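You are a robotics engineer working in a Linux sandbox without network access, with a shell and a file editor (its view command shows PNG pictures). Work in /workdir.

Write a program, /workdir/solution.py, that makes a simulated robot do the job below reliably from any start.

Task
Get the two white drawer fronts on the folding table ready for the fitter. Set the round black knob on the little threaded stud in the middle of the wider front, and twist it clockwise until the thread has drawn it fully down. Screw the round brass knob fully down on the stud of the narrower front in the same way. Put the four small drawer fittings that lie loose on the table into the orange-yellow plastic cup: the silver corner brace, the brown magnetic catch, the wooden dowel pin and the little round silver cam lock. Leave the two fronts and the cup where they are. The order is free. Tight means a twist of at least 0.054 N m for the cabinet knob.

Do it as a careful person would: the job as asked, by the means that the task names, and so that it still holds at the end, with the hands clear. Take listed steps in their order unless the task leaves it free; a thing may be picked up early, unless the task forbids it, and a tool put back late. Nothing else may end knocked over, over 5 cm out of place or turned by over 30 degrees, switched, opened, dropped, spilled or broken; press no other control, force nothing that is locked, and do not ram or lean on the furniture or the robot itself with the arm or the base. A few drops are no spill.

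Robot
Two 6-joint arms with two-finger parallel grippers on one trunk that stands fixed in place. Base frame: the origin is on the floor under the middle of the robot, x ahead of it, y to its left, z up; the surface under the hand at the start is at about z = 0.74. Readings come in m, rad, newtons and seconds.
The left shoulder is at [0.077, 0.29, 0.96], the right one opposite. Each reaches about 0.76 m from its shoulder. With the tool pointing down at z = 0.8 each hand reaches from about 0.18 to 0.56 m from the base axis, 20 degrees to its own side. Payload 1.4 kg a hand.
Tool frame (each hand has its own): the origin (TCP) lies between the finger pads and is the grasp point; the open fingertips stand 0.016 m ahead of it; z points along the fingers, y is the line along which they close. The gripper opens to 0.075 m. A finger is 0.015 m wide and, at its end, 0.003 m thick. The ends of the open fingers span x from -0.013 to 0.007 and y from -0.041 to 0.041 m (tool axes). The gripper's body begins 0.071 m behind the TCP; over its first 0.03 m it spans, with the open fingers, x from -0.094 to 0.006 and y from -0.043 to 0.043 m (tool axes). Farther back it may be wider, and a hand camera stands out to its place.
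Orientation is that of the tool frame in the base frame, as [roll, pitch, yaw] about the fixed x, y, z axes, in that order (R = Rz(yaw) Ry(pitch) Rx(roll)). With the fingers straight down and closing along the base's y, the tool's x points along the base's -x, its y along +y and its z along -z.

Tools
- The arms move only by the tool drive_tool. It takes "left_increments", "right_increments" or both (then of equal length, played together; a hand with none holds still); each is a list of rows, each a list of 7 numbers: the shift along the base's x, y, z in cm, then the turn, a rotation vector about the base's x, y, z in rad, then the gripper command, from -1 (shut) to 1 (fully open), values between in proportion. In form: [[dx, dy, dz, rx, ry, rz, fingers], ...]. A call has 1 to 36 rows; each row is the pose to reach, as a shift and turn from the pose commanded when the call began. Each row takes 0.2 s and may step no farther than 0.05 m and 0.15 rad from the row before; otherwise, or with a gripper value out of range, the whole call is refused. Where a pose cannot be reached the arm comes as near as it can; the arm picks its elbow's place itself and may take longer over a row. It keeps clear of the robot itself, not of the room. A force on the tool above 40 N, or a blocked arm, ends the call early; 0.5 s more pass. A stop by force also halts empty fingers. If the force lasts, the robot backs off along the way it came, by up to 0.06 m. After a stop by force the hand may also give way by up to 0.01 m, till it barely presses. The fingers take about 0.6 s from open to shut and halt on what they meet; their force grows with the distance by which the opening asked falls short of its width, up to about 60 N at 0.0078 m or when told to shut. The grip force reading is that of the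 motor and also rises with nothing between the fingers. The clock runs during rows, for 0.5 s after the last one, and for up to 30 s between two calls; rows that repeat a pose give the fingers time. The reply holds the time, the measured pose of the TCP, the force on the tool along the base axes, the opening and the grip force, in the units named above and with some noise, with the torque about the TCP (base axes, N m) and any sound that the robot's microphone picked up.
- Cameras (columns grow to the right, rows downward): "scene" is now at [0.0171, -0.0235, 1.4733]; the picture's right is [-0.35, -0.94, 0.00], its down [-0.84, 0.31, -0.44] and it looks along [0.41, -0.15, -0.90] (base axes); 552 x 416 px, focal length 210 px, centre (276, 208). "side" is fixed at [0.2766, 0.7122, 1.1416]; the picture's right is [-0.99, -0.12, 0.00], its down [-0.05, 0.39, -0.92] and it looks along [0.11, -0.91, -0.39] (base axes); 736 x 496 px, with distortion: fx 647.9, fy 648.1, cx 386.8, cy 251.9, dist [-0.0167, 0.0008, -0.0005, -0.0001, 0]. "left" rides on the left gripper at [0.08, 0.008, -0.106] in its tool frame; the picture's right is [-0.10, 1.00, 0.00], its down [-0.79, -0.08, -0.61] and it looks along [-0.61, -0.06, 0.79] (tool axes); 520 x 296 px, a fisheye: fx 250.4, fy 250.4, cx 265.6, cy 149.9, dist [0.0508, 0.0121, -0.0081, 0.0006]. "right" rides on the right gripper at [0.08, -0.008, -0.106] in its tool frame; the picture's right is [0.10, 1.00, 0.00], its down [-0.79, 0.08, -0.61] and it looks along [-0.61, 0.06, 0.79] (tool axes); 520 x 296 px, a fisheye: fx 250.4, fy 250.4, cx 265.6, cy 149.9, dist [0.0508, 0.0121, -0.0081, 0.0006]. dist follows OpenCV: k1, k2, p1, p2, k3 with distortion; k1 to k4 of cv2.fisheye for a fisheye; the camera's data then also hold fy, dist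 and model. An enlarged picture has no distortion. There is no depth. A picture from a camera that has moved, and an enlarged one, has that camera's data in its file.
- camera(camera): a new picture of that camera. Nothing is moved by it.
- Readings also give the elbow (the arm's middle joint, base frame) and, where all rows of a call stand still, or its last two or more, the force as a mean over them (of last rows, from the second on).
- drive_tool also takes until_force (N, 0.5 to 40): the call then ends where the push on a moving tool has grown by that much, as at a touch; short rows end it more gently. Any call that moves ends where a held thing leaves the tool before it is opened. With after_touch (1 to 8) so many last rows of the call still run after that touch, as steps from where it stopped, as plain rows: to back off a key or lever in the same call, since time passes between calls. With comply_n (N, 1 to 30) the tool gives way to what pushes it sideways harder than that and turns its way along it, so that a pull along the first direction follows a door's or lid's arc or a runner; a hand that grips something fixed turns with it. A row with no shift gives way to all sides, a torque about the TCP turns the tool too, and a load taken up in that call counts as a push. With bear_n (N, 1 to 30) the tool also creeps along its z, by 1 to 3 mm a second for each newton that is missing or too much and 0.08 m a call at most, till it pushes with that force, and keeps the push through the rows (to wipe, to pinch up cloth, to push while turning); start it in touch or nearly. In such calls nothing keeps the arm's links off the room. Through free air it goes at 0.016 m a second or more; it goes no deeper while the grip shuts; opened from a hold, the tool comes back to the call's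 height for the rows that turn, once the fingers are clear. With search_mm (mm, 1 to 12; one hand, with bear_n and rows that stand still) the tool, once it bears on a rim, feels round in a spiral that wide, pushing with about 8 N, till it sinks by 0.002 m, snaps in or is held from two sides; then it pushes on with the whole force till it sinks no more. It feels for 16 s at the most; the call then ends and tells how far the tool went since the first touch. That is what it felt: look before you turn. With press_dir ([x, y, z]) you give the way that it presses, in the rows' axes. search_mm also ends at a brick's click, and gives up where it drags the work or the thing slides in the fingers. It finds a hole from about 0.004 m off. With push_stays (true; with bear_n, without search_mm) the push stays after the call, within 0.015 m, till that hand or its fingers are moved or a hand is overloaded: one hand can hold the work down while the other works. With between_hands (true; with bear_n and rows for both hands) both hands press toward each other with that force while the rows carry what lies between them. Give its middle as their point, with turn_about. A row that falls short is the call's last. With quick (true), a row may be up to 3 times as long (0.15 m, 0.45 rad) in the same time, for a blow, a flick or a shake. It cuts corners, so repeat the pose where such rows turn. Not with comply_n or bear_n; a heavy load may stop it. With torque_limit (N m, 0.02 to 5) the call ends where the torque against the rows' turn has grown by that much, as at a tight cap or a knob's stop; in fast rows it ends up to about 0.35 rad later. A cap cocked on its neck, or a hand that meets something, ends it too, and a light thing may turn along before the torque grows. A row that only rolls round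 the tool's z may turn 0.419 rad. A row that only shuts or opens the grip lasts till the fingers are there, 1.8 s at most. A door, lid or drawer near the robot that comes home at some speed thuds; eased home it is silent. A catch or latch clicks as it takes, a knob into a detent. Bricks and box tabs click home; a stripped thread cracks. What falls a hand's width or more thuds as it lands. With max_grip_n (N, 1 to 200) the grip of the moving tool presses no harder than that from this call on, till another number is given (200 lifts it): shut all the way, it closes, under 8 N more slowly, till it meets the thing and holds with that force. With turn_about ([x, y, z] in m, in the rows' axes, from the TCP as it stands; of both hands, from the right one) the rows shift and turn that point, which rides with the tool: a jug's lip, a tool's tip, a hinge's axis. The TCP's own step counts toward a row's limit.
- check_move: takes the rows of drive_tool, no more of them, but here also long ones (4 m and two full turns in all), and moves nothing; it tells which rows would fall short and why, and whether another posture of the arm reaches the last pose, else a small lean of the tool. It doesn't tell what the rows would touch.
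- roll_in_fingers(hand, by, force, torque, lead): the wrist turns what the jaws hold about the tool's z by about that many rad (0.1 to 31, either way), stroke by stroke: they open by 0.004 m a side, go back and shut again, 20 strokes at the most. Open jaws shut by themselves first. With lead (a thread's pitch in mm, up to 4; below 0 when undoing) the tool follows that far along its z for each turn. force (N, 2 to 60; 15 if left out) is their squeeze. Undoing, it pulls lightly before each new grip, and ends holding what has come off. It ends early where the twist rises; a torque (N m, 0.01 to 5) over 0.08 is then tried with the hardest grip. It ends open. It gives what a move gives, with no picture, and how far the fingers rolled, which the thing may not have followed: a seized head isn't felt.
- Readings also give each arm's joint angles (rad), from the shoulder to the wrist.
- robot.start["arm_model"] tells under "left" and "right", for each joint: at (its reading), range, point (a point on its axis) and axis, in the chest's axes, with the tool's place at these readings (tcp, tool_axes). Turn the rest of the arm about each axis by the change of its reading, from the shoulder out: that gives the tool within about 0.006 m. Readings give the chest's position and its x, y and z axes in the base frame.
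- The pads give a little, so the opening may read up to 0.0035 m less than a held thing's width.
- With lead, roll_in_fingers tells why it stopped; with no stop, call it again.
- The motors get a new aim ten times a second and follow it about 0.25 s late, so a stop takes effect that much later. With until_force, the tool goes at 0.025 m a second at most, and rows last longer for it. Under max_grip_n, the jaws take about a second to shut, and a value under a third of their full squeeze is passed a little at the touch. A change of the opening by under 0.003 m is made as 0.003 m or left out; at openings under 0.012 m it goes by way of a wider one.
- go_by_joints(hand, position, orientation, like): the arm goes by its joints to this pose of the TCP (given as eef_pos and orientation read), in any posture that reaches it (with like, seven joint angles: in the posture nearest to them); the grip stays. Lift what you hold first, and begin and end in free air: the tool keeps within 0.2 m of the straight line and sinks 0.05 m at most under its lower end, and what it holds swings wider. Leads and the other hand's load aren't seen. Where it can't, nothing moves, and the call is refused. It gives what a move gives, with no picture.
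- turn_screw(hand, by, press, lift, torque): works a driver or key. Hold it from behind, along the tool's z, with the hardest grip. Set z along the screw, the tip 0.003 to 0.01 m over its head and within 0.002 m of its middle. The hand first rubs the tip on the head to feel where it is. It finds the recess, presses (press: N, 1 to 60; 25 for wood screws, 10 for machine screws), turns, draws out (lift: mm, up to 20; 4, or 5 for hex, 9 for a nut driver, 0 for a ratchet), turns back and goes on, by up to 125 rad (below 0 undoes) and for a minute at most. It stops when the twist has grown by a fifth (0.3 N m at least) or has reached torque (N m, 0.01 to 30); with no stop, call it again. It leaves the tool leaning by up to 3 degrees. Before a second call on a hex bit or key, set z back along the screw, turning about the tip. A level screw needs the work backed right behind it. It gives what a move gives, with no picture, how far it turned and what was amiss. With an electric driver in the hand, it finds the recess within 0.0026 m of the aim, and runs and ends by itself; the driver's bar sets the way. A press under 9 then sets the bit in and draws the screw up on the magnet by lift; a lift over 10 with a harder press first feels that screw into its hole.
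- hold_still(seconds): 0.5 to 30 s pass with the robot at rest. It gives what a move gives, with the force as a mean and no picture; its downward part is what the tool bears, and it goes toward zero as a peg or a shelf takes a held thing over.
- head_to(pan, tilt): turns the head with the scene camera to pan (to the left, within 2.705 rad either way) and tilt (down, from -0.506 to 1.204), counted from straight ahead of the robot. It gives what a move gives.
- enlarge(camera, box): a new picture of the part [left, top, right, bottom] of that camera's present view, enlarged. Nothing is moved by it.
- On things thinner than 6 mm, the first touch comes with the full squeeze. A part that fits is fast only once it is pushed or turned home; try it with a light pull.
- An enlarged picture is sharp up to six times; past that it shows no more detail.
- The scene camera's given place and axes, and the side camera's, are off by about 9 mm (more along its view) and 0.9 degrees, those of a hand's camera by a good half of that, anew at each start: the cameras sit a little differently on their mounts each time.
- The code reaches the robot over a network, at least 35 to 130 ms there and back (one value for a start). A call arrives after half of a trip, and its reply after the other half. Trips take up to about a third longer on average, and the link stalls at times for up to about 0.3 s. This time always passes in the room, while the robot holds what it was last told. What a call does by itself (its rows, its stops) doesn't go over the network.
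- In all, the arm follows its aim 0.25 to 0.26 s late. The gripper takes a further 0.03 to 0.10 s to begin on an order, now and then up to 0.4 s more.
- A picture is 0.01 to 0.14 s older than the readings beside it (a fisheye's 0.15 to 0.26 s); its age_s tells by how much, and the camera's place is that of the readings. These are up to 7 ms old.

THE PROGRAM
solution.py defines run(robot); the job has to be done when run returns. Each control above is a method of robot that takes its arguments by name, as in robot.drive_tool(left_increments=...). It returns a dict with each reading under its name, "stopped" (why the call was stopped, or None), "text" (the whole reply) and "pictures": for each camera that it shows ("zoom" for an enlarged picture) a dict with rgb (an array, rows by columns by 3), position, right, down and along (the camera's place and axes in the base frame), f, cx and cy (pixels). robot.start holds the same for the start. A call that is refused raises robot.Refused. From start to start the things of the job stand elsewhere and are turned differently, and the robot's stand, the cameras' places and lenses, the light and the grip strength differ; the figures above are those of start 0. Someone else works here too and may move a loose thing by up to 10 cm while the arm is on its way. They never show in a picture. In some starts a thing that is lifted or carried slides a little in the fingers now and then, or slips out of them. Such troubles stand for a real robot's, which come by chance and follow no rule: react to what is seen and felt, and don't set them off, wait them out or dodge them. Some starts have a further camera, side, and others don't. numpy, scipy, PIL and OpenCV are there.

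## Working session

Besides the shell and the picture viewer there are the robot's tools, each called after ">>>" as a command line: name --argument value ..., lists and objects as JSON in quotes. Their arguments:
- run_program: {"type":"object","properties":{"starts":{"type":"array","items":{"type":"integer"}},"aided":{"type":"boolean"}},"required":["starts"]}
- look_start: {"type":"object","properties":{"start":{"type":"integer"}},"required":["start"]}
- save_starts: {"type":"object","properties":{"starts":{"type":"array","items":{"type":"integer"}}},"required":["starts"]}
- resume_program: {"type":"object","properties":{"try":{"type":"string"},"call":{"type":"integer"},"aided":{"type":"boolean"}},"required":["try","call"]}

Start 0 reads:
time: 0.0
left_eef_pos: [0.3073, 0.1312, 0.9926]
left_orientation: [-3.133, 0.002, 3.141]
left_force: [1.0, 0.3, 0.3]
left_wrist_torque: [-0.02, 0.0, -0.04]
left_width: 0.0751
left_gripper_force: 0.1
left_joint angles: [0.522, 0.243, 0.0, 1.501, 1.391, 1.564, 0.522]
left_elbow: [0.132, 0.258, 1.2159]
right_eef_pos: [0.2936, -0.1614, 0.9921]
right_orientation: [-3.141, 0.011, -3.138]
right_force: [0.0, -0.1, 0.3]
right_wrist_torque: [0.02, -0.02, -0.01]
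right_width: 0.0751
right_gripper_force: 0.0
right_joint angles: [0.466, 0.138, 0.0, 1.628, 1.367, 1.576, 0.463]
right_elbow: [0.11, -0.2748, 1.2219]
chest position: [0.0, 0.0, 0.9601]
chest axes: [[1.0, 0.0, 0.0], [0.0, 1.0, 0.0], [0.0, 0.0, 1.0]]
head pan, tilt: [-0.358, 1.121]
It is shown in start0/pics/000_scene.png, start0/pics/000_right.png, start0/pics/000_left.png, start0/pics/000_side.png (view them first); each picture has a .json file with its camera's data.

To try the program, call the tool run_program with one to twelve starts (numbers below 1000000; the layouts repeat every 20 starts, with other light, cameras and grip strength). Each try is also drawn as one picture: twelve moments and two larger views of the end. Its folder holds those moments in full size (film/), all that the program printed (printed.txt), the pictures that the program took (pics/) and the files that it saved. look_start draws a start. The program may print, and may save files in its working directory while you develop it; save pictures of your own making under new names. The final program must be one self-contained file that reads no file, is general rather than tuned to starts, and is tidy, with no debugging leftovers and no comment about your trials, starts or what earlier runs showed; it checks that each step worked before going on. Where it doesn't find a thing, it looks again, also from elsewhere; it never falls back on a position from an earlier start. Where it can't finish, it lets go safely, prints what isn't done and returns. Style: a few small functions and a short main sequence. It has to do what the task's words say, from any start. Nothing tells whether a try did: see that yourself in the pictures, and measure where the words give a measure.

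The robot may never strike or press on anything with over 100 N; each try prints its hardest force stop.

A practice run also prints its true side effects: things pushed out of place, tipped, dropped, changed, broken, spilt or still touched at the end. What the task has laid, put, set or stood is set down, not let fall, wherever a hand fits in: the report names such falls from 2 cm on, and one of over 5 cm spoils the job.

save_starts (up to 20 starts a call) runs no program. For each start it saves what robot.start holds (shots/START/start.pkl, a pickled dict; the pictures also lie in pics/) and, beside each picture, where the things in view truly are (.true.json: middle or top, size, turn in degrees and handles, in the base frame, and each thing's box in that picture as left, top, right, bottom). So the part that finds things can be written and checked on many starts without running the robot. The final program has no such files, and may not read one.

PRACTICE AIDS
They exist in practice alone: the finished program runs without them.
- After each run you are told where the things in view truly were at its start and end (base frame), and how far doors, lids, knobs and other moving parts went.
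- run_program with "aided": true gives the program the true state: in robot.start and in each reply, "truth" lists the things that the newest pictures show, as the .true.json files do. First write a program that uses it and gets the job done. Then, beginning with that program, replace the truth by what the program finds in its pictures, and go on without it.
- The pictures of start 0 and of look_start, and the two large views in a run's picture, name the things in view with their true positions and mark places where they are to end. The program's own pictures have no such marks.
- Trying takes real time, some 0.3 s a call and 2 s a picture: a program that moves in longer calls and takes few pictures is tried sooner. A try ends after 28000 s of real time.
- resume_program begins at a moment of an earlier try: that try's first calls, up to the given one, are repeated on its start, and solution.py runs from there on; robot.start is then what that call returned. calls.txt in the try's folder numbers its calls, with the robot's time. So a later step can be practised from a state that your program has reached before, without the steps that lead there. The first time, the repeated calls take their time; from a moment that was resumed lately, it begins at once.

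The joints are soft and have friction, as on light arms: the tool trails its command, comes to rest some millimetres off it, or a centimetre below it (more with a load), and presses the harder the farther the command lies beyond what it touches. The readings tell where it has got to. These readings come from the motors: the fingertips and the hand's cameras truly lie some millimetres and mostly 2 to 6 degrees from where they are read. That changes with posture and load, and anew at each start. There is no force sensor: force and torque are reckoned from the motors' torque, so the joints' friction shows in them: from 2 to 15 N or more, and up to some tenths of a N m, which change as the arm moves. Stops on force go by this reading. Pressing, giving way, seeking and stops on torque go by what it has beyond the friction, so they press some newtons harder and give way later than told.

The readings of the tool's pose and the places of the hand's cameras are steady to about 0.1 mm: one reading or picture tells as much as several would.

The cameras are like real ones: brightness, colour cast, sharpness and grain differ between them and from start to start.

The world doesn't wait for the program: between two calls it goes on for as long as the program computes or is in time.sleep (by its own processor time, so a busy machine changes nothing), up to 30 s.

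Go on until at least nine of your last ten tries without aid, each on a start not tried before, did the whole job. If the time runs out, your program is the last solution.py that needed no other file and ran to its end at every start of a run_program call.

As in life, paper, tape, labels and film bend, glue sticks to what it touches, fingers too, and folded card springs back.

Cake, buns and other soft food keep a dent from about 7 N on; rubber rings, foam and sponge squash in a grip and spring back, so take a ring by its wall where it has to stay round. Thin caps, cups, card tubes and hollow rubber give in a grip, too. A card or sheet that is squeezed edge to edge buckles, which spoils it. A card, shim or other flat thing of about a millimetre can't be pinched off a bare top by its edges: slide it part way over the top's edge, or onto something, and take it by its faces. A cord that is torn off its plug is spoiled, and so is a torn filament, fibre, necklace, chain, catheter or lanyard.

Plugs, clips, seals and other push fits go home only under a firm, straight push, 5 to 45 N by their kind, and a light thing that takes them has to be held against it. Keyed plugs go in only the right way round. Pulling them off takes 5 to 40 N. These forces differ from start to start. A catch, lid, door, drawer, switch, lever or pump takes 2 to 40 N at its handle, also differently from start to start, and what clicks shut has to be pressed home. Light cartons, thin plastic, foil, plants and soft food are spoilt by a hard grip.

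```bash
cd /workdir; ls -laR . | head -60; for f in start0/pics/*.json; do echo $f; cat $f; echo; done; nproc; free -g; python3 -c "import cv2, numpy, scipy; print(cv2.__version__, numpy.__version__, scipy.__version__)"; pip list 2>/dev/null
```

```text
.:
total 16
drwxr-xr-x  4 agent agent 4096 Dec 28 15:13 .
drwxr-xr-x 22 root  root  4096 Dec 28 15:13 ..
drwxr-xr-x  2 agent agent 4096 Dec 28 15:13 pics
drwxr-xr-x  3 agent agent 4096 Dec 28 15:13 start0

./pics:
total 8
drwxr-xr-x 2 agent agent 4096 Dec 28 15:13 .
drwxr-xr-x 4 agent agent 4096 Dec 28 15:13 ..

./start0:
total 12
drwxr-xr-x 3 agent agent 4096 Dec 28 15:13 .
drwxr-xr-x 4 agent agent 4096 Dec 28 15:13 ..
drwxr-xr-x 2 agent agent 4096 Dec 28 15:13 pics

./start0/pics:
total 1232
drwxr-xr-x 2 agent agent   4096 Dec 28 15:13 .
drwxr-xr-x 3 agent agent   4096 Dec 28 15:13 ..
-rw-r--r-- 1 agent agent    275 Jan  1  1970 000_left.json
-rw-r--r-- 1 agent agent 244297 Jan  1  1970 000_left.png
-rw-r--r-- 1 agent agent    271 Jan  1  1970 000_right.json
-rw-r--r-- 1 agent agent 211710 Jan  1  1970 000_right.png
-rw-r--r-- 1 agent agent    199 Jan  1  1970 000_scene.json
-rw-r--r-- 1 agent agent 302574 Jan  1  1970 000_scene.png
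-rw-r--r-- 1 agent agent    279 Jan  1  1970 000_side.json
-rw-r--r-- 1 agent agent 475076 Jan  1  1970 000_side.png
start0/pics/000_left.json
{"position": [0.2284, 0.1394, 1.0989], "right": [0.0966, 0.9953, -0.0096], "down": [0.7859, -0.0704, 0.6144], "along": [0.6108, -0.0668, -0.789], "f": 250.4, "cx": 265.6, "cy": 149.9, "fy": 250.4, "dist": [0.0508, 0.0121, -0.0081, 0.0006], "model": "fisheye", "age_s": 0.162}
start0/pics/000_right.json
{"position": [0.2135, -0.1697, 1.098], "right": [-0.1007, 0.995, -0.0017], "down": [0.7799, 0.08, 0.6207], "along": [0.6178, 0.0612, -0.784], "f": 250.4, "cx": 265.6, "cy": 149.9, "fy": 250.4, "dist": [0.0508, 0.0121, -0.0081, 0.0006], "model": "fisheye", "age_s": 0.178}
start0/pics/000_scene.json
{"position": [0.0171, -0.0235, 1.4733], "right": [-0.3496, -0.9369, 0.0], "down": [-0.8434, 0.3147, -0.4355], "along": [0.408, -0.1523, -0.9002], "f": 210.4, "cx": 276.0, "cy": 208.0, "age_s": 0.032}
start0/pics/000_side.json
{"position": [0.2766, 0.7122, 1.1416], "right": [-0.9932, -0.1167, 0.0], "down": [-0.0455, 0.3871, -0.9209], "along": [0.1075, -0.9146, -0.3898], "f": 647.9, "cx": 386.8, "cy": 251.9, "fy": 648.1, "dist": [-0.0167, 0.0008, -0.0005, -0.0001, 0], "model": "radial", "age_s": 0.072}
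2
               total        used        free      shared  buff/cache   available
Mem:               3           0           3           0           0           3
Swap:              0           0           0
4.12.0 2.3.5 1.16.1
```

View /workdir/start0/pics/000_scene.png

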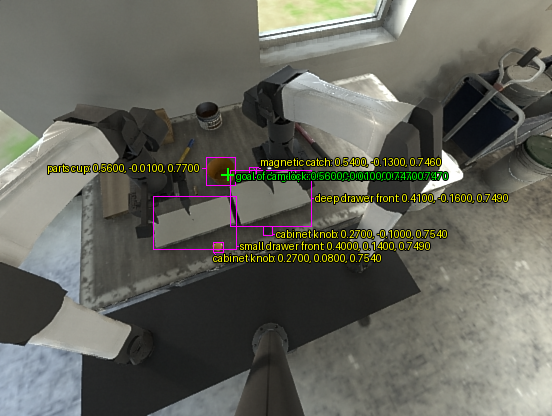

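View /workdir/start0/pics/000_right.png

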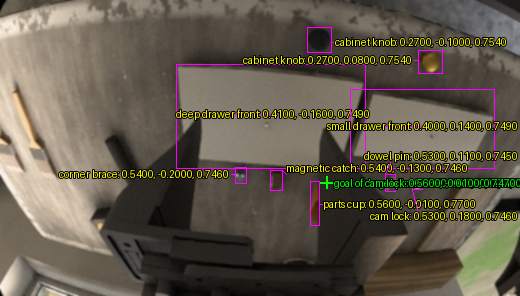

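View /workdir/start0/pics/000_left.png

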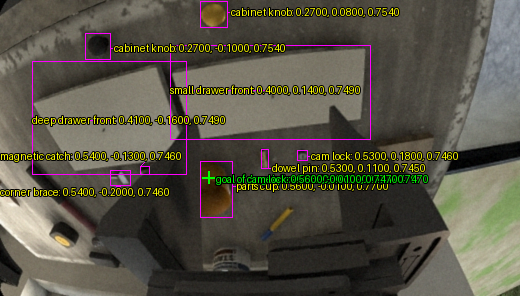

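View /workdir/start0/pics/000_side.png

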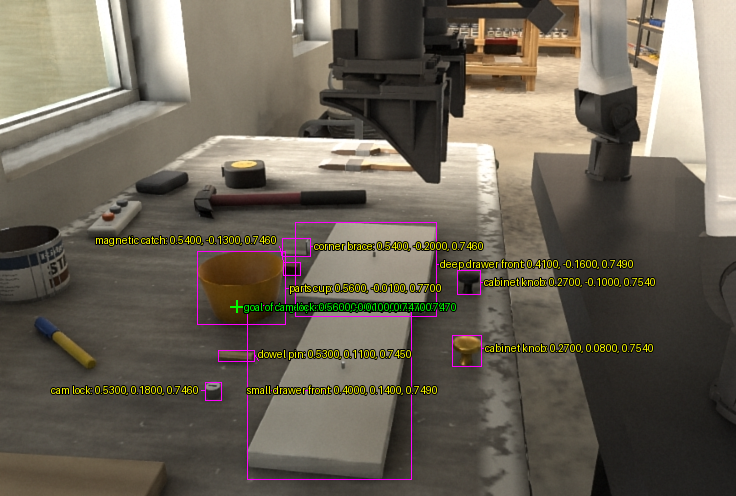

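>>> save_starts --starts '[0,1,2,3,4,5,6,7,8,9,10,11,12,13,14,15,16,17,18,19]'

```text
shots/0: start.pkl, pics/000_scene.true.json, pics/000_right.true.json, pics/000_left.true.json, pics/000_side.true.json
shots/1: start.pkl, pics/000_scene.true.json, pics/000_right.true.json, pics/000_left.true.json, pics/000_side.true.json
shots/2: start.pkl, pics/000_scene.true.json, pics/000_right.true.json, pics/000_left.true.json, pics/000_side.true.json
shots/3: start.pkl, pics/000_scene.true.json, pics/000_right.true.json, pics/000_left.true.json, pics/000_side.true.json
shots/4: start.pkl, pics/000_scene.true.json, pics/000_right.true.json, pics/000_left.true.json, pics/000_side.true.json
shots/5: start.pkl, pics/000_scene.true.json, pics/000_right.true.json, pics/000_left.true.json, pics/000_side.true.json
shots/6: start.pkl, pics/000_scene.true.json, pics/000_right.true.json, pics/000_left.true.json, pics/000_side.true.json
shots/7: start.pkl, pics/000_scene.true.json, pics/000_right.true.json, pics/000_left.true.json, pics/000_side.true.json
shots/8: start.pkl, pics/000_scene.true.json, pics/000_right.true.json, pics/000_left.true.json, pics/000_side.true.json
shots/9: start.pkl, pics/000_scene.true.json, pics/000_right.true.json, pics/000_left.true.json, pics/000_side.true.json
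shots/10: start.pkl, pics/000_scene.true.json, pics/000_right.true.json, pics/000_left.true.json, pics/000_side.true.json
shots/11: start.pkl, pics/000_scene.true.json, pics/000_right.true.json, pics/000_left.true.json, pics/000_side.true.json
shots/12: start.pkl, pics/000_scene.true.json, pics/000_right.true.json, pics/000_left.true.json, pics/000_side.true.json
shots/13: start.pkl, pics/000_scene.true.json, pics/000_right.true.json, pics/000_left.true.json, pics/000_side.true.json
shots/14: start.pkl, pics/000_scene.true.json, pics/000_right.true.json, pics/000_left.true.json, pics/000_side.true.json
shots/15: start.pkl, pics/000_scene.true.json, pics/000_right.true.json, pics/000_left.true.json, pics/000_side.true.json
shots/16: start.pkl, pics/000_scene.true.json, pics/000_right.true.json, pics/000_left.true.json, pics/000_side.true.json
shots/17: start.pkl, pics/000_scene.true.json, pics/000_right.true.json, pics/000_left.true.json, pics/000_side.true.json
shots/18: start.pkl, pics/000_scene.true.json, pics/000_right.true.json, pics/000_left.true.json, pics/000_side.true.json
shots/19: start.pkl, pics/000_scene.true.json, pics/000_right.true.json, pics/000_left.true.json, pics/000_side.true.json
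```

```bash
cd /workdir; ls -R shots/0; for f in shots/0/pics/*.true.json; do echo $f; cat $f; echo; done; python3 -c "
import pickle
d=pickle.load(open('shots/0/start.pkl','rb'))
for k,v in d.items():
    if k=='pictures':
        for c,p in v.items(): print(c,{a:(b if a!='rgb' else b.shape) for a,b in p.items()})
    else: print(k,':',v)
"
```

```text
shots/0:
pics
start.pkl

shots/0/pics:
000_left.json
000_left.png
000_left.true.json
000_right.json
000_right.png
000_right.true.json
000_scene.json
000_scene.png
000_scene.true.json
000_side.json
000_side.png
000_side.true.json
shots/0/pics/000_left.true.json
{"time_s": 0.0, "things": [{"name": "deep drawer front", "centre": [0.41, -0.16, 0.749], "size": [0.28, 0.17, 0.019], "yaw": 90.0, "tilt": 0, "foot_top_z": [0.74, 0.759], "box": [32, 61, 186, 174]}, {"name": "small drawer front", "centre": [0.4, 0.14, 0.749], "size": [0.28, 0.12, 0.019], "yaw": 90.0, "tilt": 0, "foot_top_z": [0.74, 0.759], "box": [170, 45, 370, 139]}, {"name": "corner brace", "centre": [0.54, -0.2, 0.746], "size": [0.04, 0.016, 0.012], "yaw": 0.0, "tilt": 0, "foot_top_z": [0.74, 0.752], "box": [110, 170, 130, 185]}, {"name": "parts cup", "centre": [0.56, -0.01, 0.77], "size": [0.11, 0.107, 0.061], "yaw": 0.0, "tilt": 0, "foot_top_z": [0.74, 0.801], "box": [200, 161, 232, 217]}, {"name": "magnetic catch", "centre": [0.54, -0.13, 0.746], "size": [0.044, 0.016, 0.013], "yaw": 0.0, "tilt": 0, "foot_top_z": [0.74, 0.753], "box": [140, 166, 149, 174]}, {"name": "dowel pin", "centre": [0.53, 0.11, 0.745], "size": [0.04, 0.009, 0.01], "yaw": 0.0, "tilt": 0, "foot_top_z": [0.74, 0.75], "box": [261, 149, 268, 168]}, {"name": "cam lock", "centre": [0.53, 0.18, 0.746], "size": [0.015, 0.015, 0.012], "yaw": 0.0, "tilt": 0, "foot_top_z": [0.74, 0.752], "box": [297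, 150, 307, 160]}, {"name": "cabinet knob", "centre": [0.27, 0.08, 0.754], "size": [0.032, 0.032, 0.029], "yaw": 0.0, "tilt": 0, "foot_top_z": [0.74, 0.769], "box": [200, 1, 227, 27]}, {"name": "cabinet knob", "centre": [0.27, -0.1, 0.754], "size": [0.032, 0.032, 0.029], "yaw": 0.0, "tilt": 0, "foot_top_z": [0.74, 0.769], "box": [85, 33, 110, 59]}]}
shots/0/pics/000_right.true.json
{"time_s": 0.0, "things": [{"name": "deep drawer front", "centre": [0.41, -0.16, 0.749], "size": [0.28, 0.17, 0.019], "yaw": 90.0, "tilt": 0, "foot_top_z": [0.74, 0.759], "box": [176, 64, 365, 168]}, {"name": "small drawer front", "centre": [0.4, 0.14, 0.749], "size": [0.28, 0.12, 0.019], "yaw": 90.0, "tilt": 0, "foot_top_z": [0.74, 0.759], "box": [350, 89, 494, 168]}, {"name": "corner brace", "centre": [0.54, -0.2, 0.746], "size": [0.04, 0.016, 0.012], "yaw": 0.0, "tilt": 0, "foot_top_z": [0.74, 0.752], "box": [235, 167, 246, 183]}, {"name": "parts cup", "centre": [0.56, -0.01, 0.77], "size": [0.11, 0.107, 0.061], "yaw": 0.0, "tilt": 0, "foot_top_z": [0.74, 0.801], "box": [310, 181, 319, 225]}, {"name": "magnetic catch", "centre": [0.54, -0.13, 0.746], "size": [0.044, 0.016, 0.013], "yaw": 0.0, "tilt": 0, "foot_top_z": [0.74, 0.753], "box": [270, 170, 282, 190]}, {"name": "dowel pin", "centre": [0.53, 0.11, 0.745], "size": [0.04, 0.009, 0.01], "yaw": 0.0, "tilt": 0, "foot_top_z": [0.74, 0.75], "box": [385, 174, 395, 191]}, {"name": "cam lock", "centre": [0.53, 0.18, 0.746], "size": [0.015, 0.015, 0.012], "yaw": 0.0, "tilt": 0, "foot_top_z": [0.74, 0.752], "box": [412, 179, 422, 189]}, {"name": "cabinet knob", "centre": [0.27, 0.08, 0.754], "size": [0.032, 0.032, 0.029], "yaw": 0.0, "tilt": 0, "foot_top_z": [0.74, 0.769], "box": [418, 50, 442, 73]}, {"name": "cabinet knob", "centre": [0.27, -0.1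, 0.754], "size": [0.032, 0.032, 0.029], "yaw": 0.0, "tilt": 0, "foot_top_z": [0.74, 0.769], "box": [307, 27, 331, 52]}]}
shots/0/pics/000_scene.true.json
{"time_s": 0.0, "things": [{"name": "deep drawer front", "centre": [0.41, -0.16, 0.749], "size": [0.28, 0.17, 0.019], "yaw": 90.0, "tilt": 0, "foot_top_z": [0.74, 0.759], "box": [230, 170, 311, 226]}, {"name": "small drawer front", "centre": [0.4, 0.14, 0.749], "size": [0.28, 0.12, 0.019], "yaw": 90.0, "tilt": 0, "foot_top_z": [0.74, 0.759], "box": [153, 196, 236, 249]}, {"name": "corner brace", "centre": [0.54, -0.2, 0.746], "size": [0.04, 0.016, 0.012], "yaw": 0.0, "tilt": 0, "foot_top_z": [0.74, 0.752]}, {"name": "parts cup", "centre": [0.56, -0.01, 0.77], "size": [0.11, 0.107, 0.061], "yaw": 0.0, "tilt": 0, "foot_top_z": [0.74, 0.801], "box": [206, 157, 235, 185]}, {"name": "magnetic catch", "centre": [0.54, -0.13, 0.746], "size": [0.044, 0.016, 0.013], "yaw": 0.0, "tilt": 0, "foot_top_z": [0.74, 0.753], "box": [249, 167, 256, 177]}, {"name": "dowel pin", "centre": [0.53, 0.11, 0.745], "size": [0.04, 0.009, 0.01], "yaw": 0.0, "tilt": 0, "foot_top_z": [0.74, 0.75]}, {"name": "cam lock", "centre": [0.53, 0.18, 0.746], "size": [0.015, 0.015, 0.012], "yaw": 0.0, "tilt": 0, "foot_top_z": [0.74, 0.752]}, {"name": "cabinet knob", "centre": [0.27, 0.08, 0.754], "size": [0.032, 0.032, 0.029], "yaw": 0.0, "tilt": 0, "foot_top_z": [0.74, 0.769], "box": [213, 242, 223, 252]}, {"name": "cabinet knob", "centre": [0.27, -0.1, 0.754], "size": [0.032, 0.032, 0.029], "yaw": 0.0, "tilt": 0, "foot_top_z": [0.74, 0.769], "box": [263, 226, 272, 235]}]}
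shots/0/pics/000_side.true.json
{"time_s": 0.0, "things": [{"name": "deep drawer front", "centre": [0.41, -0.16, 0.749], "size": [0.28, 0.17, 0.019], "yaw": 90.0, "tilt": 0, "foot_top_z": [0.74, 0.759], "box": [295, 222, 436, 316]}, {"name": "small drawer front", "centre": [0.4, 0.14, 0.749], "size": [0.28, 0.12, 0.019], "yaw": 90.0, "tilt": 0, "foot_top_z": [0.74, 0.759], "box": [247, 305, 411, 479]}, {"name": "corner brace", "centre": [0.54, -0.2, 0.746], "size": [0.04, 0.016, 0.012], "yaw": 0.0, "tilt": 0, "foot_top_z": [0.74, 0.752], "box": [282, 238, 310, 256]}, {"name": "parts cup", "centre": [0.56, -0.01, 0.77], "size": [0.11, 0.107, 0.061], "yaw": 0.0, "tilt": 0, "foot_top_z": [0.74, 0.801], "box": [197, 251, 285, 324]}, {"name": "magnetic catch", "centre": [0.54, -0.13, 0.746], "size": [0.044, 0.016, 0.013], "yaw": 0.0, "tilt": 0, "foot_top_z": [0.74, 0.753], "box": [283, 262, 300, 275]}, {"name": "dowel pin", "centre": [0.53, 0.11, 0.745], "size": [0.04, 0.009, 0.01], "yaw": 0.0, "tilt": 0, "foot_top_z": [0.74, 0.75], "box": [218, 350, 254, 361]}, {"name": "cam lock", "centre": [0.53, 0.18, 0.746], "size": [0.015, 0.015, 0.012], "yaw": 0.0, "tilt": 0, "foot_top_z": [0.74, 0.752], "box": [205, 382, 221, 400]}, {"name": "cabinet knob", "centre": [0.27, 0.08, 0.754], "size": [0.032, 0.032, 0.029], "yaw": 0.0, "tilt": 0, "foot_top_z": [0.74, 0.769], "box": [452, 335, 481, 366]}, {"name": "cabinet knob", "centre": [0.27, -0.1, 0.754], "size": [0.032, 0.032, 0.029], "yaw": 0.0, "tilt": 0, "foot_top_z": [0.74, 0.769], "box": [457, 270, 480, 294]}]}
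stopped : None
text : time: 0.0
left_eef_pos: [0.3073, 0.1312, 0.9926]
left_orientation: [-3.133, 0.002, 3.141]
left_force: [1.0, 0.3, 0.3]
left_wrist_torque: [-0.02, 0.0, -0.04]
left_width: 0.0751
left_gripper_force: 0.1
left_joint angles: [0.522, 0.243, 0.0, 1.501, 1.391, 1.564, 0.522]
left_elbow: [0.132, 0.258, 1.2159]
right_eef_pos: [0.2936, -0.1614, 0.9921]
right_orientation: [-3.141, 0.011, -3.138]
right_force: [0.0, -0.1, 0.3]
right_wrist_torque: [0.02, -0.02, -0.01]
right_width: 0.0751
right_gripper_force: 0.0
right_joint angles: [0.466, 0.138, 0.0, 1.628, 1.367, 1.576, 0.463]
right_elbow: [0.11, -0.2748, 1.2219]
chest position: [0.0, 0.0, 0.9601]
chest axes: [[1.0, 0.0, 0.0], [0.0, 1.0, 0.0], [0.0, 0.0, 1.0]]
head pan, tilt: [-0.358, 1.121]
time : 0.0
left_eef_pos : [0.3073, 0.1312, 0.9926]
left_orientation : [-3.133, 0.002, 3.141]
left_force : [1.0, 0.3, 0.3]
left_wrist_torque : [-0.02, 0.0, -0.04]
left_width : 0.0751
left_gripper_force : 0.1
left_joint angles : [0.522, 0.243, 0.0, 1.501, 1.391, 1.564, 0.522]
left_elbow : [0.132, 0.258, 1.2159]
right_eef_pos : [0.2936, -0.1614, 0.9921]
right_orientation : [-3.141, 0.011, -3.138]
right_force : [0.0, -0.1, 0.3]
right_wrist_torque : [0.02, -0.02, -0.01]
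right_width : 0.0751
right_gripper_force : 0.0
right_joint angles : [0.466, 0.138, 0.0, 1.628, 1.367, 1.576, 0.463]
right_elbow : [0.11, -0.2748, 1.2219]
chest position : [0.0, 0.0, 0.9601]
chest axes : [[1.0, 0.0, 0.0], [0.0, 1.0, 0.0], [0.0, 0.0, 1.0]]
head pan, tilt : [-0.358, 1.121]
scene {'position': array([ 0.0171, -0.0235,  1.4733]), 'right': array([-0.3496, -0.9369,  0.    ]), 'down': array([-0.8434,  0.3147, -0.4355]), 'along': array([ 0.408 , -0.1523, -0.9002]), 'f': 210.4, 'cx': 276.0, 'cy': 208.0, 'age_s': 0.032, 'rgb': (416, 552, 3)}
right {'position': array([ 0.2135, -0.1697,  1.098 ]), 'right': array([-0.1007,  0.995 , -0.0017]), 'down': array([0.7799, 0.08  , 0.6207]), 'along': array([ 0.6178,  0.0612, -0.784 ]), 'f': 250.4, 'cx': 265.6, 'cy': 149.9, 'fy': 250.4, 'dist': array([ 0.0508,  0.0121, -0.0081,  0.0006]), 'model': 'fisheye', 'age_s': 0.178, 'rgb': (296, 520, 3)}
left {'position': array([0.2284, 0.1394, 1.0989]), 'right': array([ 0.0966,  0.9953, -0.0096]), 'down': array([ 0.7859, -0.0704,  0.6144]), 'along': array([ 0.6108, -0.0668, -0.789 ]), 'f': 250.4, 'cx': 265.6, 'cy': 149.9, 'fy': 250.4, 'dist': array([ 0.0508,  0.0121, -0.0081,  0.0006]), 'model': 'fisheye', 'age_s': 0.162, 'rgb': (296, 520, 3)}
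side {'position': array([0.2766, 0.7122, 1.1416]), 'right': array([-0.9932, -0.1167,  0.    ]), 'down': array([-0.0455,  0.3871, -0.9209]), 'along': array([ 0.1075, -0.9146, -0.3898]), 'f': 647.9, 'cx': 386.8, 'cy': 251.9, 'fy': 648.1, 'dist': array([-0.0167,  0.0008, -0.0005, -0.0001,  0.    ]), 'model': 'radial', 'age_s': 0.072, 'rgb': (496, 736, 3)}
arm_model : {'left': {'at': [0.52168, 0.2433, 0.0, 1.50116, 1.39155, 1.56416, 0.52255], 'range': [[-2.58309, 3.01942], [-1.53589, 2.05949], [0.0, 0.0], [0.03491, 3.05433], [-1.53589, 1.53589], [0.03491, 3.10669], [-2.05949, 2.05949]], 'point': [[0.06, 0.3, -0.0409], [0.0773, 0.29, 0.0], [0.0773, 0.29, 0.0], [0.1325, 0.2583, 0.2562], [0.3507, 0.1329, 0.273], [0.3853, 0.113, 0.1992], [0.3511, 0.1324, 0.1637]], 'axis': [[0.0, 0.0, -1.0], [0.4984, 0.8669, 0.0], [0.0, 0.0, 0.0], [0.4984, 0.8669, 0.0], [0.4984, 0.8669, 0.0], [0.8669, -0.4984, 0.0057], [-0.0016, 0.0086, 1.0]], 'slides': [False, False, False, False, False, False, False], 'tcp': [0.3073, 0.1312, 0.0326], 'tool_axes': [[-1.0, -0.0008, -0.0016], [-0.0008, 1.0, -0.0086], [0.0016, -0.0086, -1.0]]}, 'right': {'at': [0.46618, 0.13701, 0.0, 1.62839, 1.36607, 1.57516, 0.46321], 'range': [[-2.58309, 3.01942], [-1.53589, 2.05949], [0.0, 0.0], [0.03491, 3.05433], [-1.53589, 1.53589], [0.03491, 3.10669], [-2.05949, 2.05949]], 'point': [[0.06, -0.3, -0.0409], [0.0779, -0.291, 0.0], [0.0779, -0.291, 0.0], [0.1101, -0.2748, 0.2615], [0.3352, -0.1615, 0.273], [0.3712, -0.1435, 0.1994], [0.3363, -0.1612, 0.1637]], 'axis': [[0.0, 0.0, 1.0], [-0.4494, 0.8933, 0.0], [0.0, 0.0, 0.0], [-0.4494, 0.8933, 0.0], [-0.4494, 0.8933, 0.0], [-0.8933, -0.4494, -0.0102], [0.0111, 0.0006, -0.9999]], 'slides': [False, False, False, False, False, False, False], 'tcp': [0.2937, -0.1612, 0.0322], 'tool_axes':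 [[-0.9999, -0.0028, -0.0111], [-0.0028, 1.0, 0.0006], [0.0111, 0.0006, -0.9999]]}}
```

```bash
cd /workdir; cat > tab.py <<'E'
import pickle, json, glob, sys
for s in range(20):
    d=pickle.load(open(f'shots/{s}/start.pkl','rb'))
    T={}
    for f in glob.glob(f'shots/{s}/pics/*.true.json'):
        for t in json.load(open(f))['things']:
            T[(t['name'],tuple(t['centre']))]=t
    print(s, d['left_eef_pos'], d['right_eef_pos'], d['head pan, tilt'], list(d['pictures']), d['chest position'])
    print('    '+'; '.join(f"{k[0][:6]} {k[1][0]:.2f},{k[1][1]:.2f},{t['foot_top_z'][0]:.3f} y{t['yaw']:.0f}" for k,t in sorted(T.items())))
    if s in (0,1,2): print('    ', [(k[0][:6],t['size']) for k,t in sorted(T.items())])
E
python3 tab.py
python3 -c "
import cv2, numpy as np
for k in range(2):
    ims=[cv2.imread(f'shots/{s}/pics/000_scene.png')[40:340,60:460] for s in range(k*10,k*10+10)]
    ims+= [np.zeros_like(ims[0])]*2
    cv2.imwrite(f'/tmp/sc{k}.png',np.vstack([np.hstack(ims[i*4:i*4+4]) for i in range(3)]))
"
```

```text
0 [0.3073, 0.1312, 0.9926] [0.2936, -0.1614, 0.9921] [-0.358, 1.121] ['scene', 'right', 'left', 'side'] [0.0, 0.0, 0.9601]
    cabine 0.27,-0.10,0.740 y0; cabine 0.27,0.08,0.740 y0; cam lo 0.53,0.18,0.740 y0; corner 0.54,-0.20,0.740 y0; deep d 0.41,-0.16,0.740 y90; dowel  0.53,0.11,0.740 y0; magnet 0.54,-0.13,0.740 y0; parts  0.56,-0.01,0.740 y0; small  0.40,0.14,0.740 y90
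     [('cabine', [0.032, 0.032, 0.029]), ('cabine', [0.032, 0.032, 0.029]), ('cam lo', [0.015, 0.015, 0.012]), ('corner', [0.04, 0.016, 0.012]), ('deep d', [0.28, 0.17, 0.019]), ('dowel ', [0.04, 0.009, 0.01]), ('magnet', [0.044, 0.016, 0.013]), ('parts ', [0.11, 0.107, 0.061]), ('small ', [0.28, 0.12, 0.019])]
1 [0.2993, 0.1452, 1.0177] [0.3097, -0.1225, 0.9923] [0.278, 0.915] ['scene', 'right', 'left', 'side'] [-0.0, -0.0002, 0.9601]
    cabine 0.32,-0.05,0.740 y0; cabine 0.32,0.13,0.740 y0; cam lo 0.58,0.23,0.740 y0; corner 0.59,-0.15,0.740 y0; deep d 0.46,-0.11,0.740 y90; dowel  0.58,0.16,0.740 y0; magnet 0.59,-0.08,0.740 y0; parts  0.61,0.04,0.740 y0; small  0.45,0.19,0.740 y90
     [('cabine', [0.032, 0.032, 0.029]), ('cabine', [0.032, 0.032, 0.029]), ('cam lo', [0.015, 0.015, 0.012]), ('corner', [0.04, 0.016, 0.012]), ('deep d', [0.28, 0.17, 0.019]), ('dowel ', [0.04, 0.009, 0.01]), ('magnet', [0.044, 0.016, 0.013]), ('parts ', [0.11, 0.107, 0.061]), ('small ', [0.28, 0.12, 0.019])]
2 [0.3041, 0.1423, 0.9933] [0.2963, -0.1518, 0.9919] [-0.098, 1.152] ['scene', 'right', 'left', 'side'] [-0.0001, -0.0001, 0.96]
    cabine 0.27,-0.10,0.740 y0; cabine 0.27,0.08,0.740 y0; cam lo 0.53,0.18,0.740 y0; corner 0.54,-0.20,0.740 y0; deep d 0.41,-0.16,0.740 y90; dowel  0.53,0.11,0.740 y0; magnet 0.54,-0.13,0.740 y0; parts  0.56,-0.01,0.740 y0; small  0.40,0.14,0.740 y90
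     [('cabine', [0.032, 0.032, 0.029]), ('cabine', [0.032, 0.032, 0.029]), ('cam lo', [0.015, 0.015, 0.012]), ('corner', [0.04, 0.016, 0.012]), ('deep d', [0.28, 0.17, 0.019]), ('dowel ', [0.04, 0.009, 0.01]), ('magnet', [0.044, 0.016, 0.013]), ('parts ', [0.11, 0.107, 0.061]), ('small ', [0.28, 0.12, 0.019])]
3 [0.3081, 0.1267, 0.9926] [0.2587, -0.4673, 0.9895] [-0.068, 1.005] ['scene', 'right', 'left', 'side'] [0.0001, 0.0, 0.96]
    cabine 0.27,-0.10,0.740 y0; cabine 0.27,0.08,0.740 y0; cam lo 0.53,0.18,0.740 y0; claw h 0.62,-0.42,0.738 y12; corner 0.54,-0.20,0.740 y0; deep d 0.41,-0.16,0.740 y90; dowel  0.53,0.11,0.740 y0; magnet 0.54,-0.13,0.740 y0; parts  0.56,-0.01,0.740 y0; sash b 0.49,-0.70,0.739 y0; small  0.40,0.14,0.740 y90
4 [0.2629, 0.0764, 0.9923] [0.3008, -0.2553, 1.0338] [-0.265, 0.909] ['scene', 'right', 'left', 'side'] [-0.0001, -0.0, 0.96]
    cabine 0.32,-0.20,0.740 y0; cabine 0.32,-0.02,0.740 y0; cam lo 0.58,0.08,0.740 y0; corner 0.59,-0.30,0.740 y0; deep d 0.46,-0.26,0.740 y90; dowel  0.58,0.01,0.740 y0; magnet 0.59,-0.23,0.740 y0; parts  0.61,-0.11,0.740 y0; small  0.45,0.04,0.740 y90
5 [0.2586, 0.0881, 1.0144] [0.2396, -0.1276, 1.0335] [0.168, 0.892] ['scene', 'right', 'left', 'side'] [-0.0, 0.0001, 0.9601]
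    cabine 0.27,-0.10,0.740 y0; cabine 0.27,0.08,0.740 y0; cam lo 0.53,0.18,0.740 y0; corner 0.54,-0.20,0.740 y0; deep d 0.41,-0.16,0.740 y90; dowel  0.53,0.11,0.740 y0; magnet 0.54,-0.13,0.740 y0; parts  0.56,-0.01,0.740 y0; small  0.40,0.14,0.740 y90
6 [0.299, 0.1501, 0.9926] [0.3137, -0.1157, 0.9925] [-0.096, 1.061] ['scene', 'right', 'left', 'side'] [0.0002, 0.0001, 0.9599]
    cabine 0.27,-0.10,0.740 y0; cabine 0.27,0.08,0.740 y0; cam lo 0.53,0.18,0.740 y0; corner 0.54,-0.20,0.740 y0; deep d 0.41,-0.16,0.740 y90; dowel  0.53,0.11,0.740 y0; magnet 0.54,-0.13,0.740 y0; parts  0.56,-0.01,0.740 y0; small  0.40,0.14,0.740 y90
7 [0.2656, 0.0666, 1.0146] [0.3333, -0.2104, 0.9922] [-0.141, 1.115] ['scene', 'right', 'left', 'side'] [-0.0002, -0.0001, 0.9599]
    cabine 0.27,-0.20,0.740 y0; cabine 0.27,-0.02,0.740 y0; cam lo 0.53,0.08,0.740 y0; corner 0.54,-0.30,0.740 y0; deep d 0.41,-0.26,0.740 y90; dowel  0.53,0.01,0.740 y0; magnet 0.54,-0.23,0.740 y0; parts  0.56,-0.11,0.740 y0; small  0.40,0.04,0.740 y90
8 [0.3044, 0.1336, 0.9923] [0.2576, -0.4653, 1.0187] [0.084, 1.101] ['scene', 'right', 'left', 'side'] [-0.0001, 0.0, 0.9599]
    cabine 0.27,-0.10,0.740 y0; cabine 0.27,0.08,0.740 y0; cam lo 0.53,0.18,0.740 y0; corner 0.54,-0.20,0.740 y0; deep d 0.41,-0.16,0.740 y90; dowel  0.53,0.11,0.740 y0; magnet 0.54,-0.13,0.740 y0; parts  0.56,-0.01,0.740 y0; sash b 0.49,-0.70,0.739 y0; small  0.40,0.14,0.740 y90
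9 [0.2531, 0.0998, 1.0224] [0.3051, -0.1323, 0.9916] [-0.298, 1.091] ['scene', 'right', 'left', 'side'] [-0.0001, 0.0, 0.9598]
    cabine 0.27,-0.10,0.740 y0; cabine 0.27,0.08,0.740 y0; cam lo 0.53,0.18,0.740 y0; corner 0.54,-0.20,0.740 y0; deep d 0.41,-0.16,0.740 y90; dowel  0.53,0.11,0.740 y0; magnet 0.54,-0.13,0.740 y0; parts  0.56,-0.01,0.740 y0; small  0.40,0.14,0.740 y90
10 [0.2684, 0.0522, 0.9929] [0.3027, -0.1486, 0.9957] [-0.159, 0.92] ['scene', 'right', 'left', 'side'] [0.0, -0.0001, 0.96]
    cabine 0.27,-0.15,0.740 y0; cabine 0.27,0.03,0.740 y0; cam lo 0.53,0.13,0.740 y0; corner 0.54,-0.25,0.740 y0; deep d 0.41,-0.21,0.740 y90; dowel  0.53,0.06,0.740 y0; magnet 0.54,-0.18,0.740 y0; parts  0.56,-0.06,0.740 y0; small  0.40,0.09,0.740 y90
11 [0.3009, 0.1441, 0.9926] [0.3047, -0.1334, 0.9924] [0.044, 0.951] ['scene', 'right', 'left', 'side'] [-0.0, 0.0, 0.96]
    cabine 0.37,-0.05,0.740 y0; cabine 0.37,0.13,0.740 y0; cam lo 0.63,0.23,0.740 y0; corner 0.64,-0.15,0.740 y0; deep d 0.51,-0.11,0.740 y90; dowel  0.63,0.16,0.740 y0; magnet 0.64,-0.08,0.740 y0; parts  0.66,0.04,0.740 y0; small  0.50,0.19,0.740 y90
12 [0.3014, 0.1435, 0.992] [0.2728, -0.448, 0.9905] [0.218, 0.979] ['scene', 'right', 'left', 'side'] [-0.0001, -0.0, 0.9601]
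    cabine 0.37,-0.05,0.740 y0; cabine 0.37,0.13,0.740 y0; cam lo 0.63,0.23,0.740 y0; corner 0.64,-0.15,0.740 y0; deep d 0.51,-0.11,0.740 y90; dowel  0.63,0.16,0.740 y0; magnet 0.64,-0.08,0.740 y0; parts  0.66,0.04,0.740 y0; small  0.50,0.19,0.740 y90
13 [0.2636, 0.073, 0.9916] [0.3226, -0.2272, 0.9924] [-0.152, 0.918] ['scene', 'right', 'left', 'side'] [-0.0001, -0.0, 0.96]
    cabine 0.32,-0.15,0.740 y0; cabine 0.32,0.03,0.740 y0; cam lo 0.58,0.13,0.740 y0; corner 0.59,-0.25,0.740 y0; deep d 0.46,-0.21,0.740 y90; dowel  0.58,0.06,0.740 y0; magnet 0.59,-0.18,0.740 y0; parts  0.61,-0.06,0.740 y0; small  0.45,0.09,0.740 y90
14 [0.2652, 0.0676, 1.0198] [0.3089, -0.2443, 0.9919] [-0.255, 1.1] ['scene', 'right', 'left', 'side'] [-0.0, -0.0001, 0.9601]
    cabine 0.32,-0.20,0.740 y0; cabine 0.32,-0.02,0.740 y0; cam lo 0.58,0.08,0.740 y0; corner 0.59,-0.30,0.740 y0; deep d 0.46,-0.26,0.740 y90; dowel  0.58,0.01,0.740 y0; magnet 0.59,-0.23,0.740 y0; parts  0.61,-0.11,0.740 y0; small  0.45,0.04,0.740 y90
15 [0.2591, 0.0863, 0.9925] [0.26, -0.4678, 0.9931] [0.017, 0.88] ['scene', 'right', 'left', 'side'] [0.0001, -0.0001, 0.9598]
    cabine 0.32,-0.10,0.740 y0; cabine 0.32,0.08,0.740 y0; cam lo 0.58,0.18,0.740 y0; corner 0.59,-0.20,0.740 y0; deep d 0.46,-0.16,0.740 y90; dowel  0.58,0.11,0.740 y0; magnet 0.59,-0.13,0.740 y0; parts  0.61,-0.01,0.740 y0; small  0.45,0.14,0.740 y90
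16 [0.2703, 0.0289, 0.9931] [0.3198, -0.2269, 0.9918] [-0.106, 1.164] ['scene', 'right', 'left', 'side'] [-0.0001, 0.0001, 0.9601]
    cabine 0.22,-0.20,0.740 y0; cabine 0.22,-0.02,0.740 y0; cam lo 0.48,0.08,0.740 y0; corner 0.49,-0.30,0.740 y0; deep d 0.36,-0.26,0.740 y90; dowel  0.48,0.01,0.740 y0; magnet 0.49,-0.23,0.740 y0; parts  0.51,-0.11,0.740 y0; small  0.35,0.04,0.740 y90
17 [0.2585, 0.0833, 0.9929] [0.2373, -0.4811, 1.0331] [0.037, 1.066] ['scene', 'right', 'left', 'side'] [0.0001, 0.0001, 0.96]
    cabine 0.32,-0.15,0.740 y0; cabine 0.32,0.03,0.740 y0; cam lo 0.58,0.13,0.740 y0; corner 0.59,-0.25,0.740 y0; deep d 0.46,-0.21,0.740 y90; dowel  0.58,0.06,0.740 y0; magnet 0.59,-0.18,0.740 y0; parts  0.61,-0.06,0.740 y0; small  0.45,0.09,0.740 y90
18 [0.251, 0.1044, 1.032] [0.3089, -0.1367, 0.9958] [-0.122, 1.025] ['scene', 'right', 'left', 'side'] [-0.0001, -0.0001, 0.9599]
    cabine 0.27,-0.10,0.740 y0; cabine 0.27,0.08,0.740 y0; cam lo 0.53,0.18,0.740 y0; corner 0.54,-0.20,0.740 y0; deep d 0.41,-0.16,0.740 y90; dowel  0.53,0.11,0.740 y0; magnet 0.54,-0.13,0.740 y0; parts  0.56,-0.01,0.740 y0; small  0.40,0.14,0.740 y90
19 [0.2703, 0.0455, 0.9926] [0.3084, -0.2471, 0.9918] [-0.569, 1.201] ['scene', 'right', 'left', 'side'] [0.0, -0.0001, 0.96]
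    cabine 0.22,-0.20,0.740 y0; cabine 0.22,-0.02,0.740 y0; cam lo 0.48,0.08,0.740 y0; corner 0.49,-0.30,0.740 y0; deep d 0.36,-0.26,0.740 y90; dowel  0.48,0.01,0.740 y0; magnet 0.49,-0.23,0.740 y0; parts  0.51,-0.11,0.740 y0; small  0.35,0.04,0.740 y90
```

View /tmp/sc0.png

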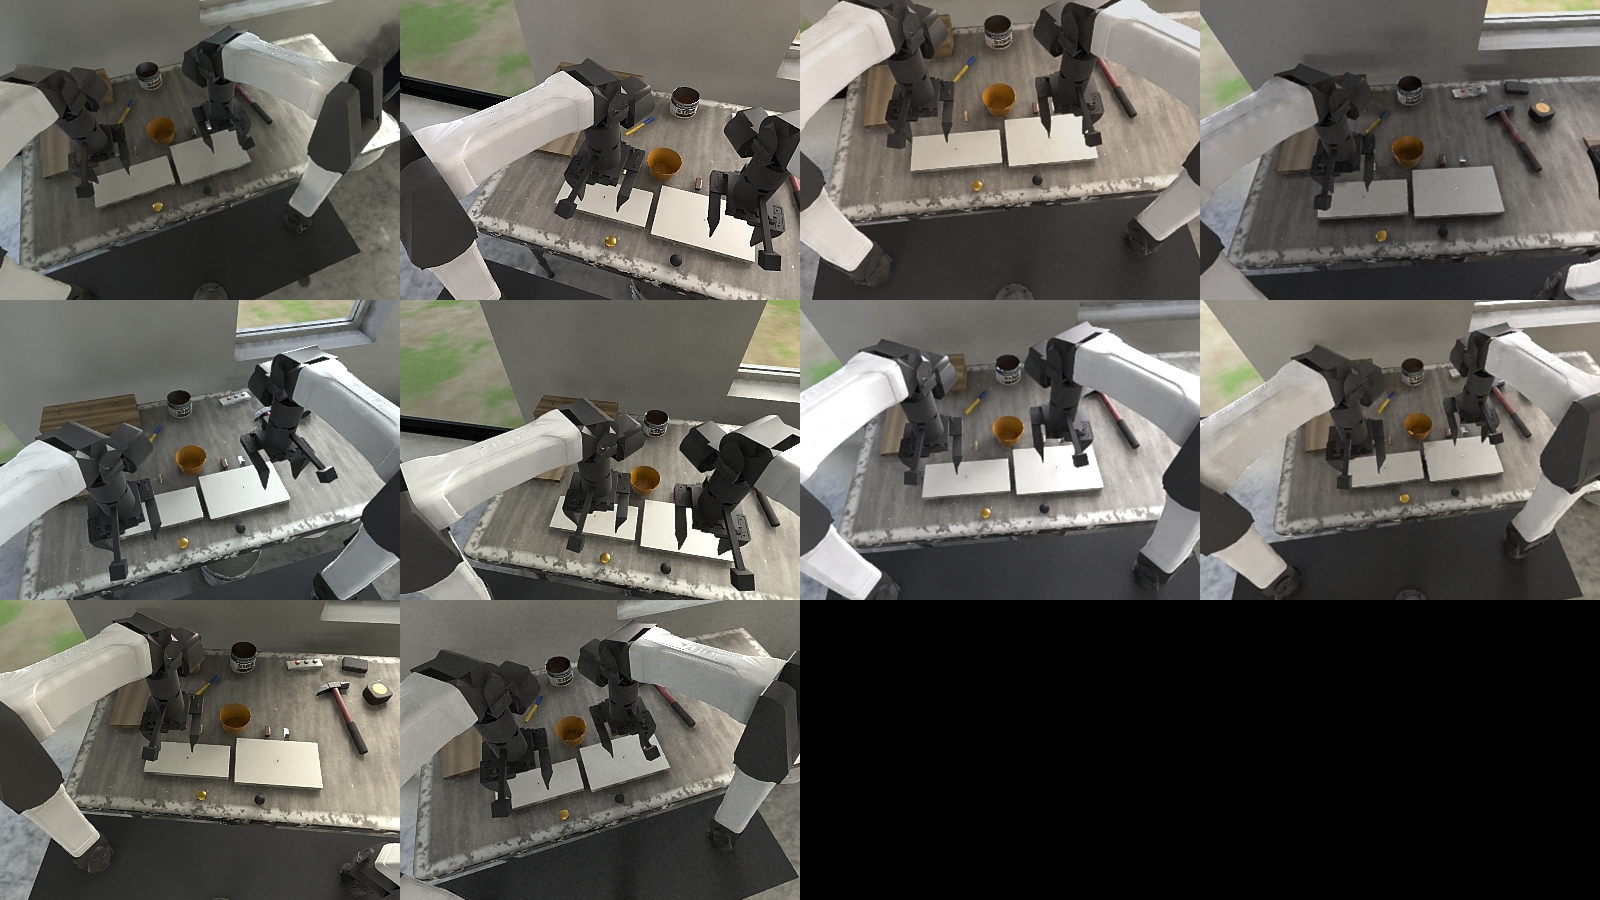

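```bash
cd /workdir
cat > solution.py <<'E'
import numpy as np, pickle
from scipy.spatial.transform import Rotation as Rot
DOWN=np.diag([-1.,1,-1])
class Arm:
    def __init__(s,robot,name):
        s.r=robot; s.n=name; s.last=robot.start
        s.p=np.array(robot.start[name+'_eef_pos']); s.R=Rot.from_euler('xyz',robot.start[name+'_orientation']).as_matrix(); s.g=1
    def go(s,p=None,R=None,g=None,step=0.03,hold=0,**kw):
        p=s.p if p is None else np.array(p,float); R=s.R if R is None else R; s.g=s.g if g is None else g
        d=p-s.p; w=Rot.from_matrix(R@s.R.T).as_rotvec()
        n=int(max(np.linalg.norm(d)/step,np.linalg.norm(w)/0.12))+1
        rows=[[*(d*100*k/n),*(w*k/n),s.g] for k in list(range(1,n+1))+[n]*hold]
        s.last=s.r.drive_tool(**{s.n+'_increments':rows},**kw); s.p=p; s.R=R
        print(s.n,'cmd',p.round(4),'got',s.last[s.n+'_eef_pos'],s.last[s.n+'_orientation'],s.last[s.n+'_force'],s.last[s.n+'_width'],s.last['stopped'],list(s.last['pictures']))
        return s.last
def run(robot):
    L=Arm(robot,'left'); R=Arm(robot,'right'); log=[]
    def keep(o): log.append(o); return o
    L.go([0.25,0.45,1.0],DOWN); o=R.go([0.25,-0.45,1.0],DOWN); print(o['text']); print(o.keys())
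    o=robot.head_to(pan=0,tilt=1.05); print(o['text'], list(o['pictures']))
    o=keep(robot.camera(camera='scene')); print(o['text'], o.keys())
    o=keep(robot.enlarge(camera='scene',box=[176,130,376,280])); print(o['text'],{k:(v if k!='rgb' else v.shape) for k,v in o['pictures']['zoom'].items()})
    keep(robot.enlarge(camera='scene',box=[266,150,358,219]))
    keep(robot.enlarge(camera='scene',box=[200,150,292,219]))
    R.go([0.27,-0.10,0.95]); R.go([0.27,-0.10,0.83],hold=2)
    keep(robot.camera(camera='right'))
    o=keep(robot.enlarge(camera='right',box=[150,40,380,220])); print(o['text'],{k:(v if k!='rgb' else v.shape) for k,v in o['pictures']['zoom'].items()})
    R.go(g=-1); keep(robot.camera(camera='right')); keep(robot.enlarge(camera='right',box=[200,90,330,200]))
    R.go([0.41,-0.16,0.81],g=0,hold=2); keep(robot.camera(camera='right')); keep(robot.enlarge(camera='right',box=[200,70,330,180]))
    keep(robot.camera(camera='side')); keep(robot.enlarge(camera='side',box=[300,150,500,300])); keep(robot.enlarge(camera='side',box=[405,310,528,393]))
    R.go([0.54,-0.165,0.83],g=1,hold=2); keep(robot.camera(camera='right')); keep(robot.enlarge(camera='right',box=[150,20,380,200]))
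    L.go([0.53,0.145,0.95]);L.go([0.53,0.145,0.83],hold=2); keep(robot.camera(camera='left')); keep(robot.enlarge(camera='left',box=[150,20,380,200]))
    print(robot.check_move(left_increments=[[13,0,-8,0,0,0,1],[20,0,-8,0,0,0,1],[13,-15,0,0,0,0,1]])['text'])
    pickle.dump(log,open('log.pkl','wb'))
E
```

```text
(no output)
```

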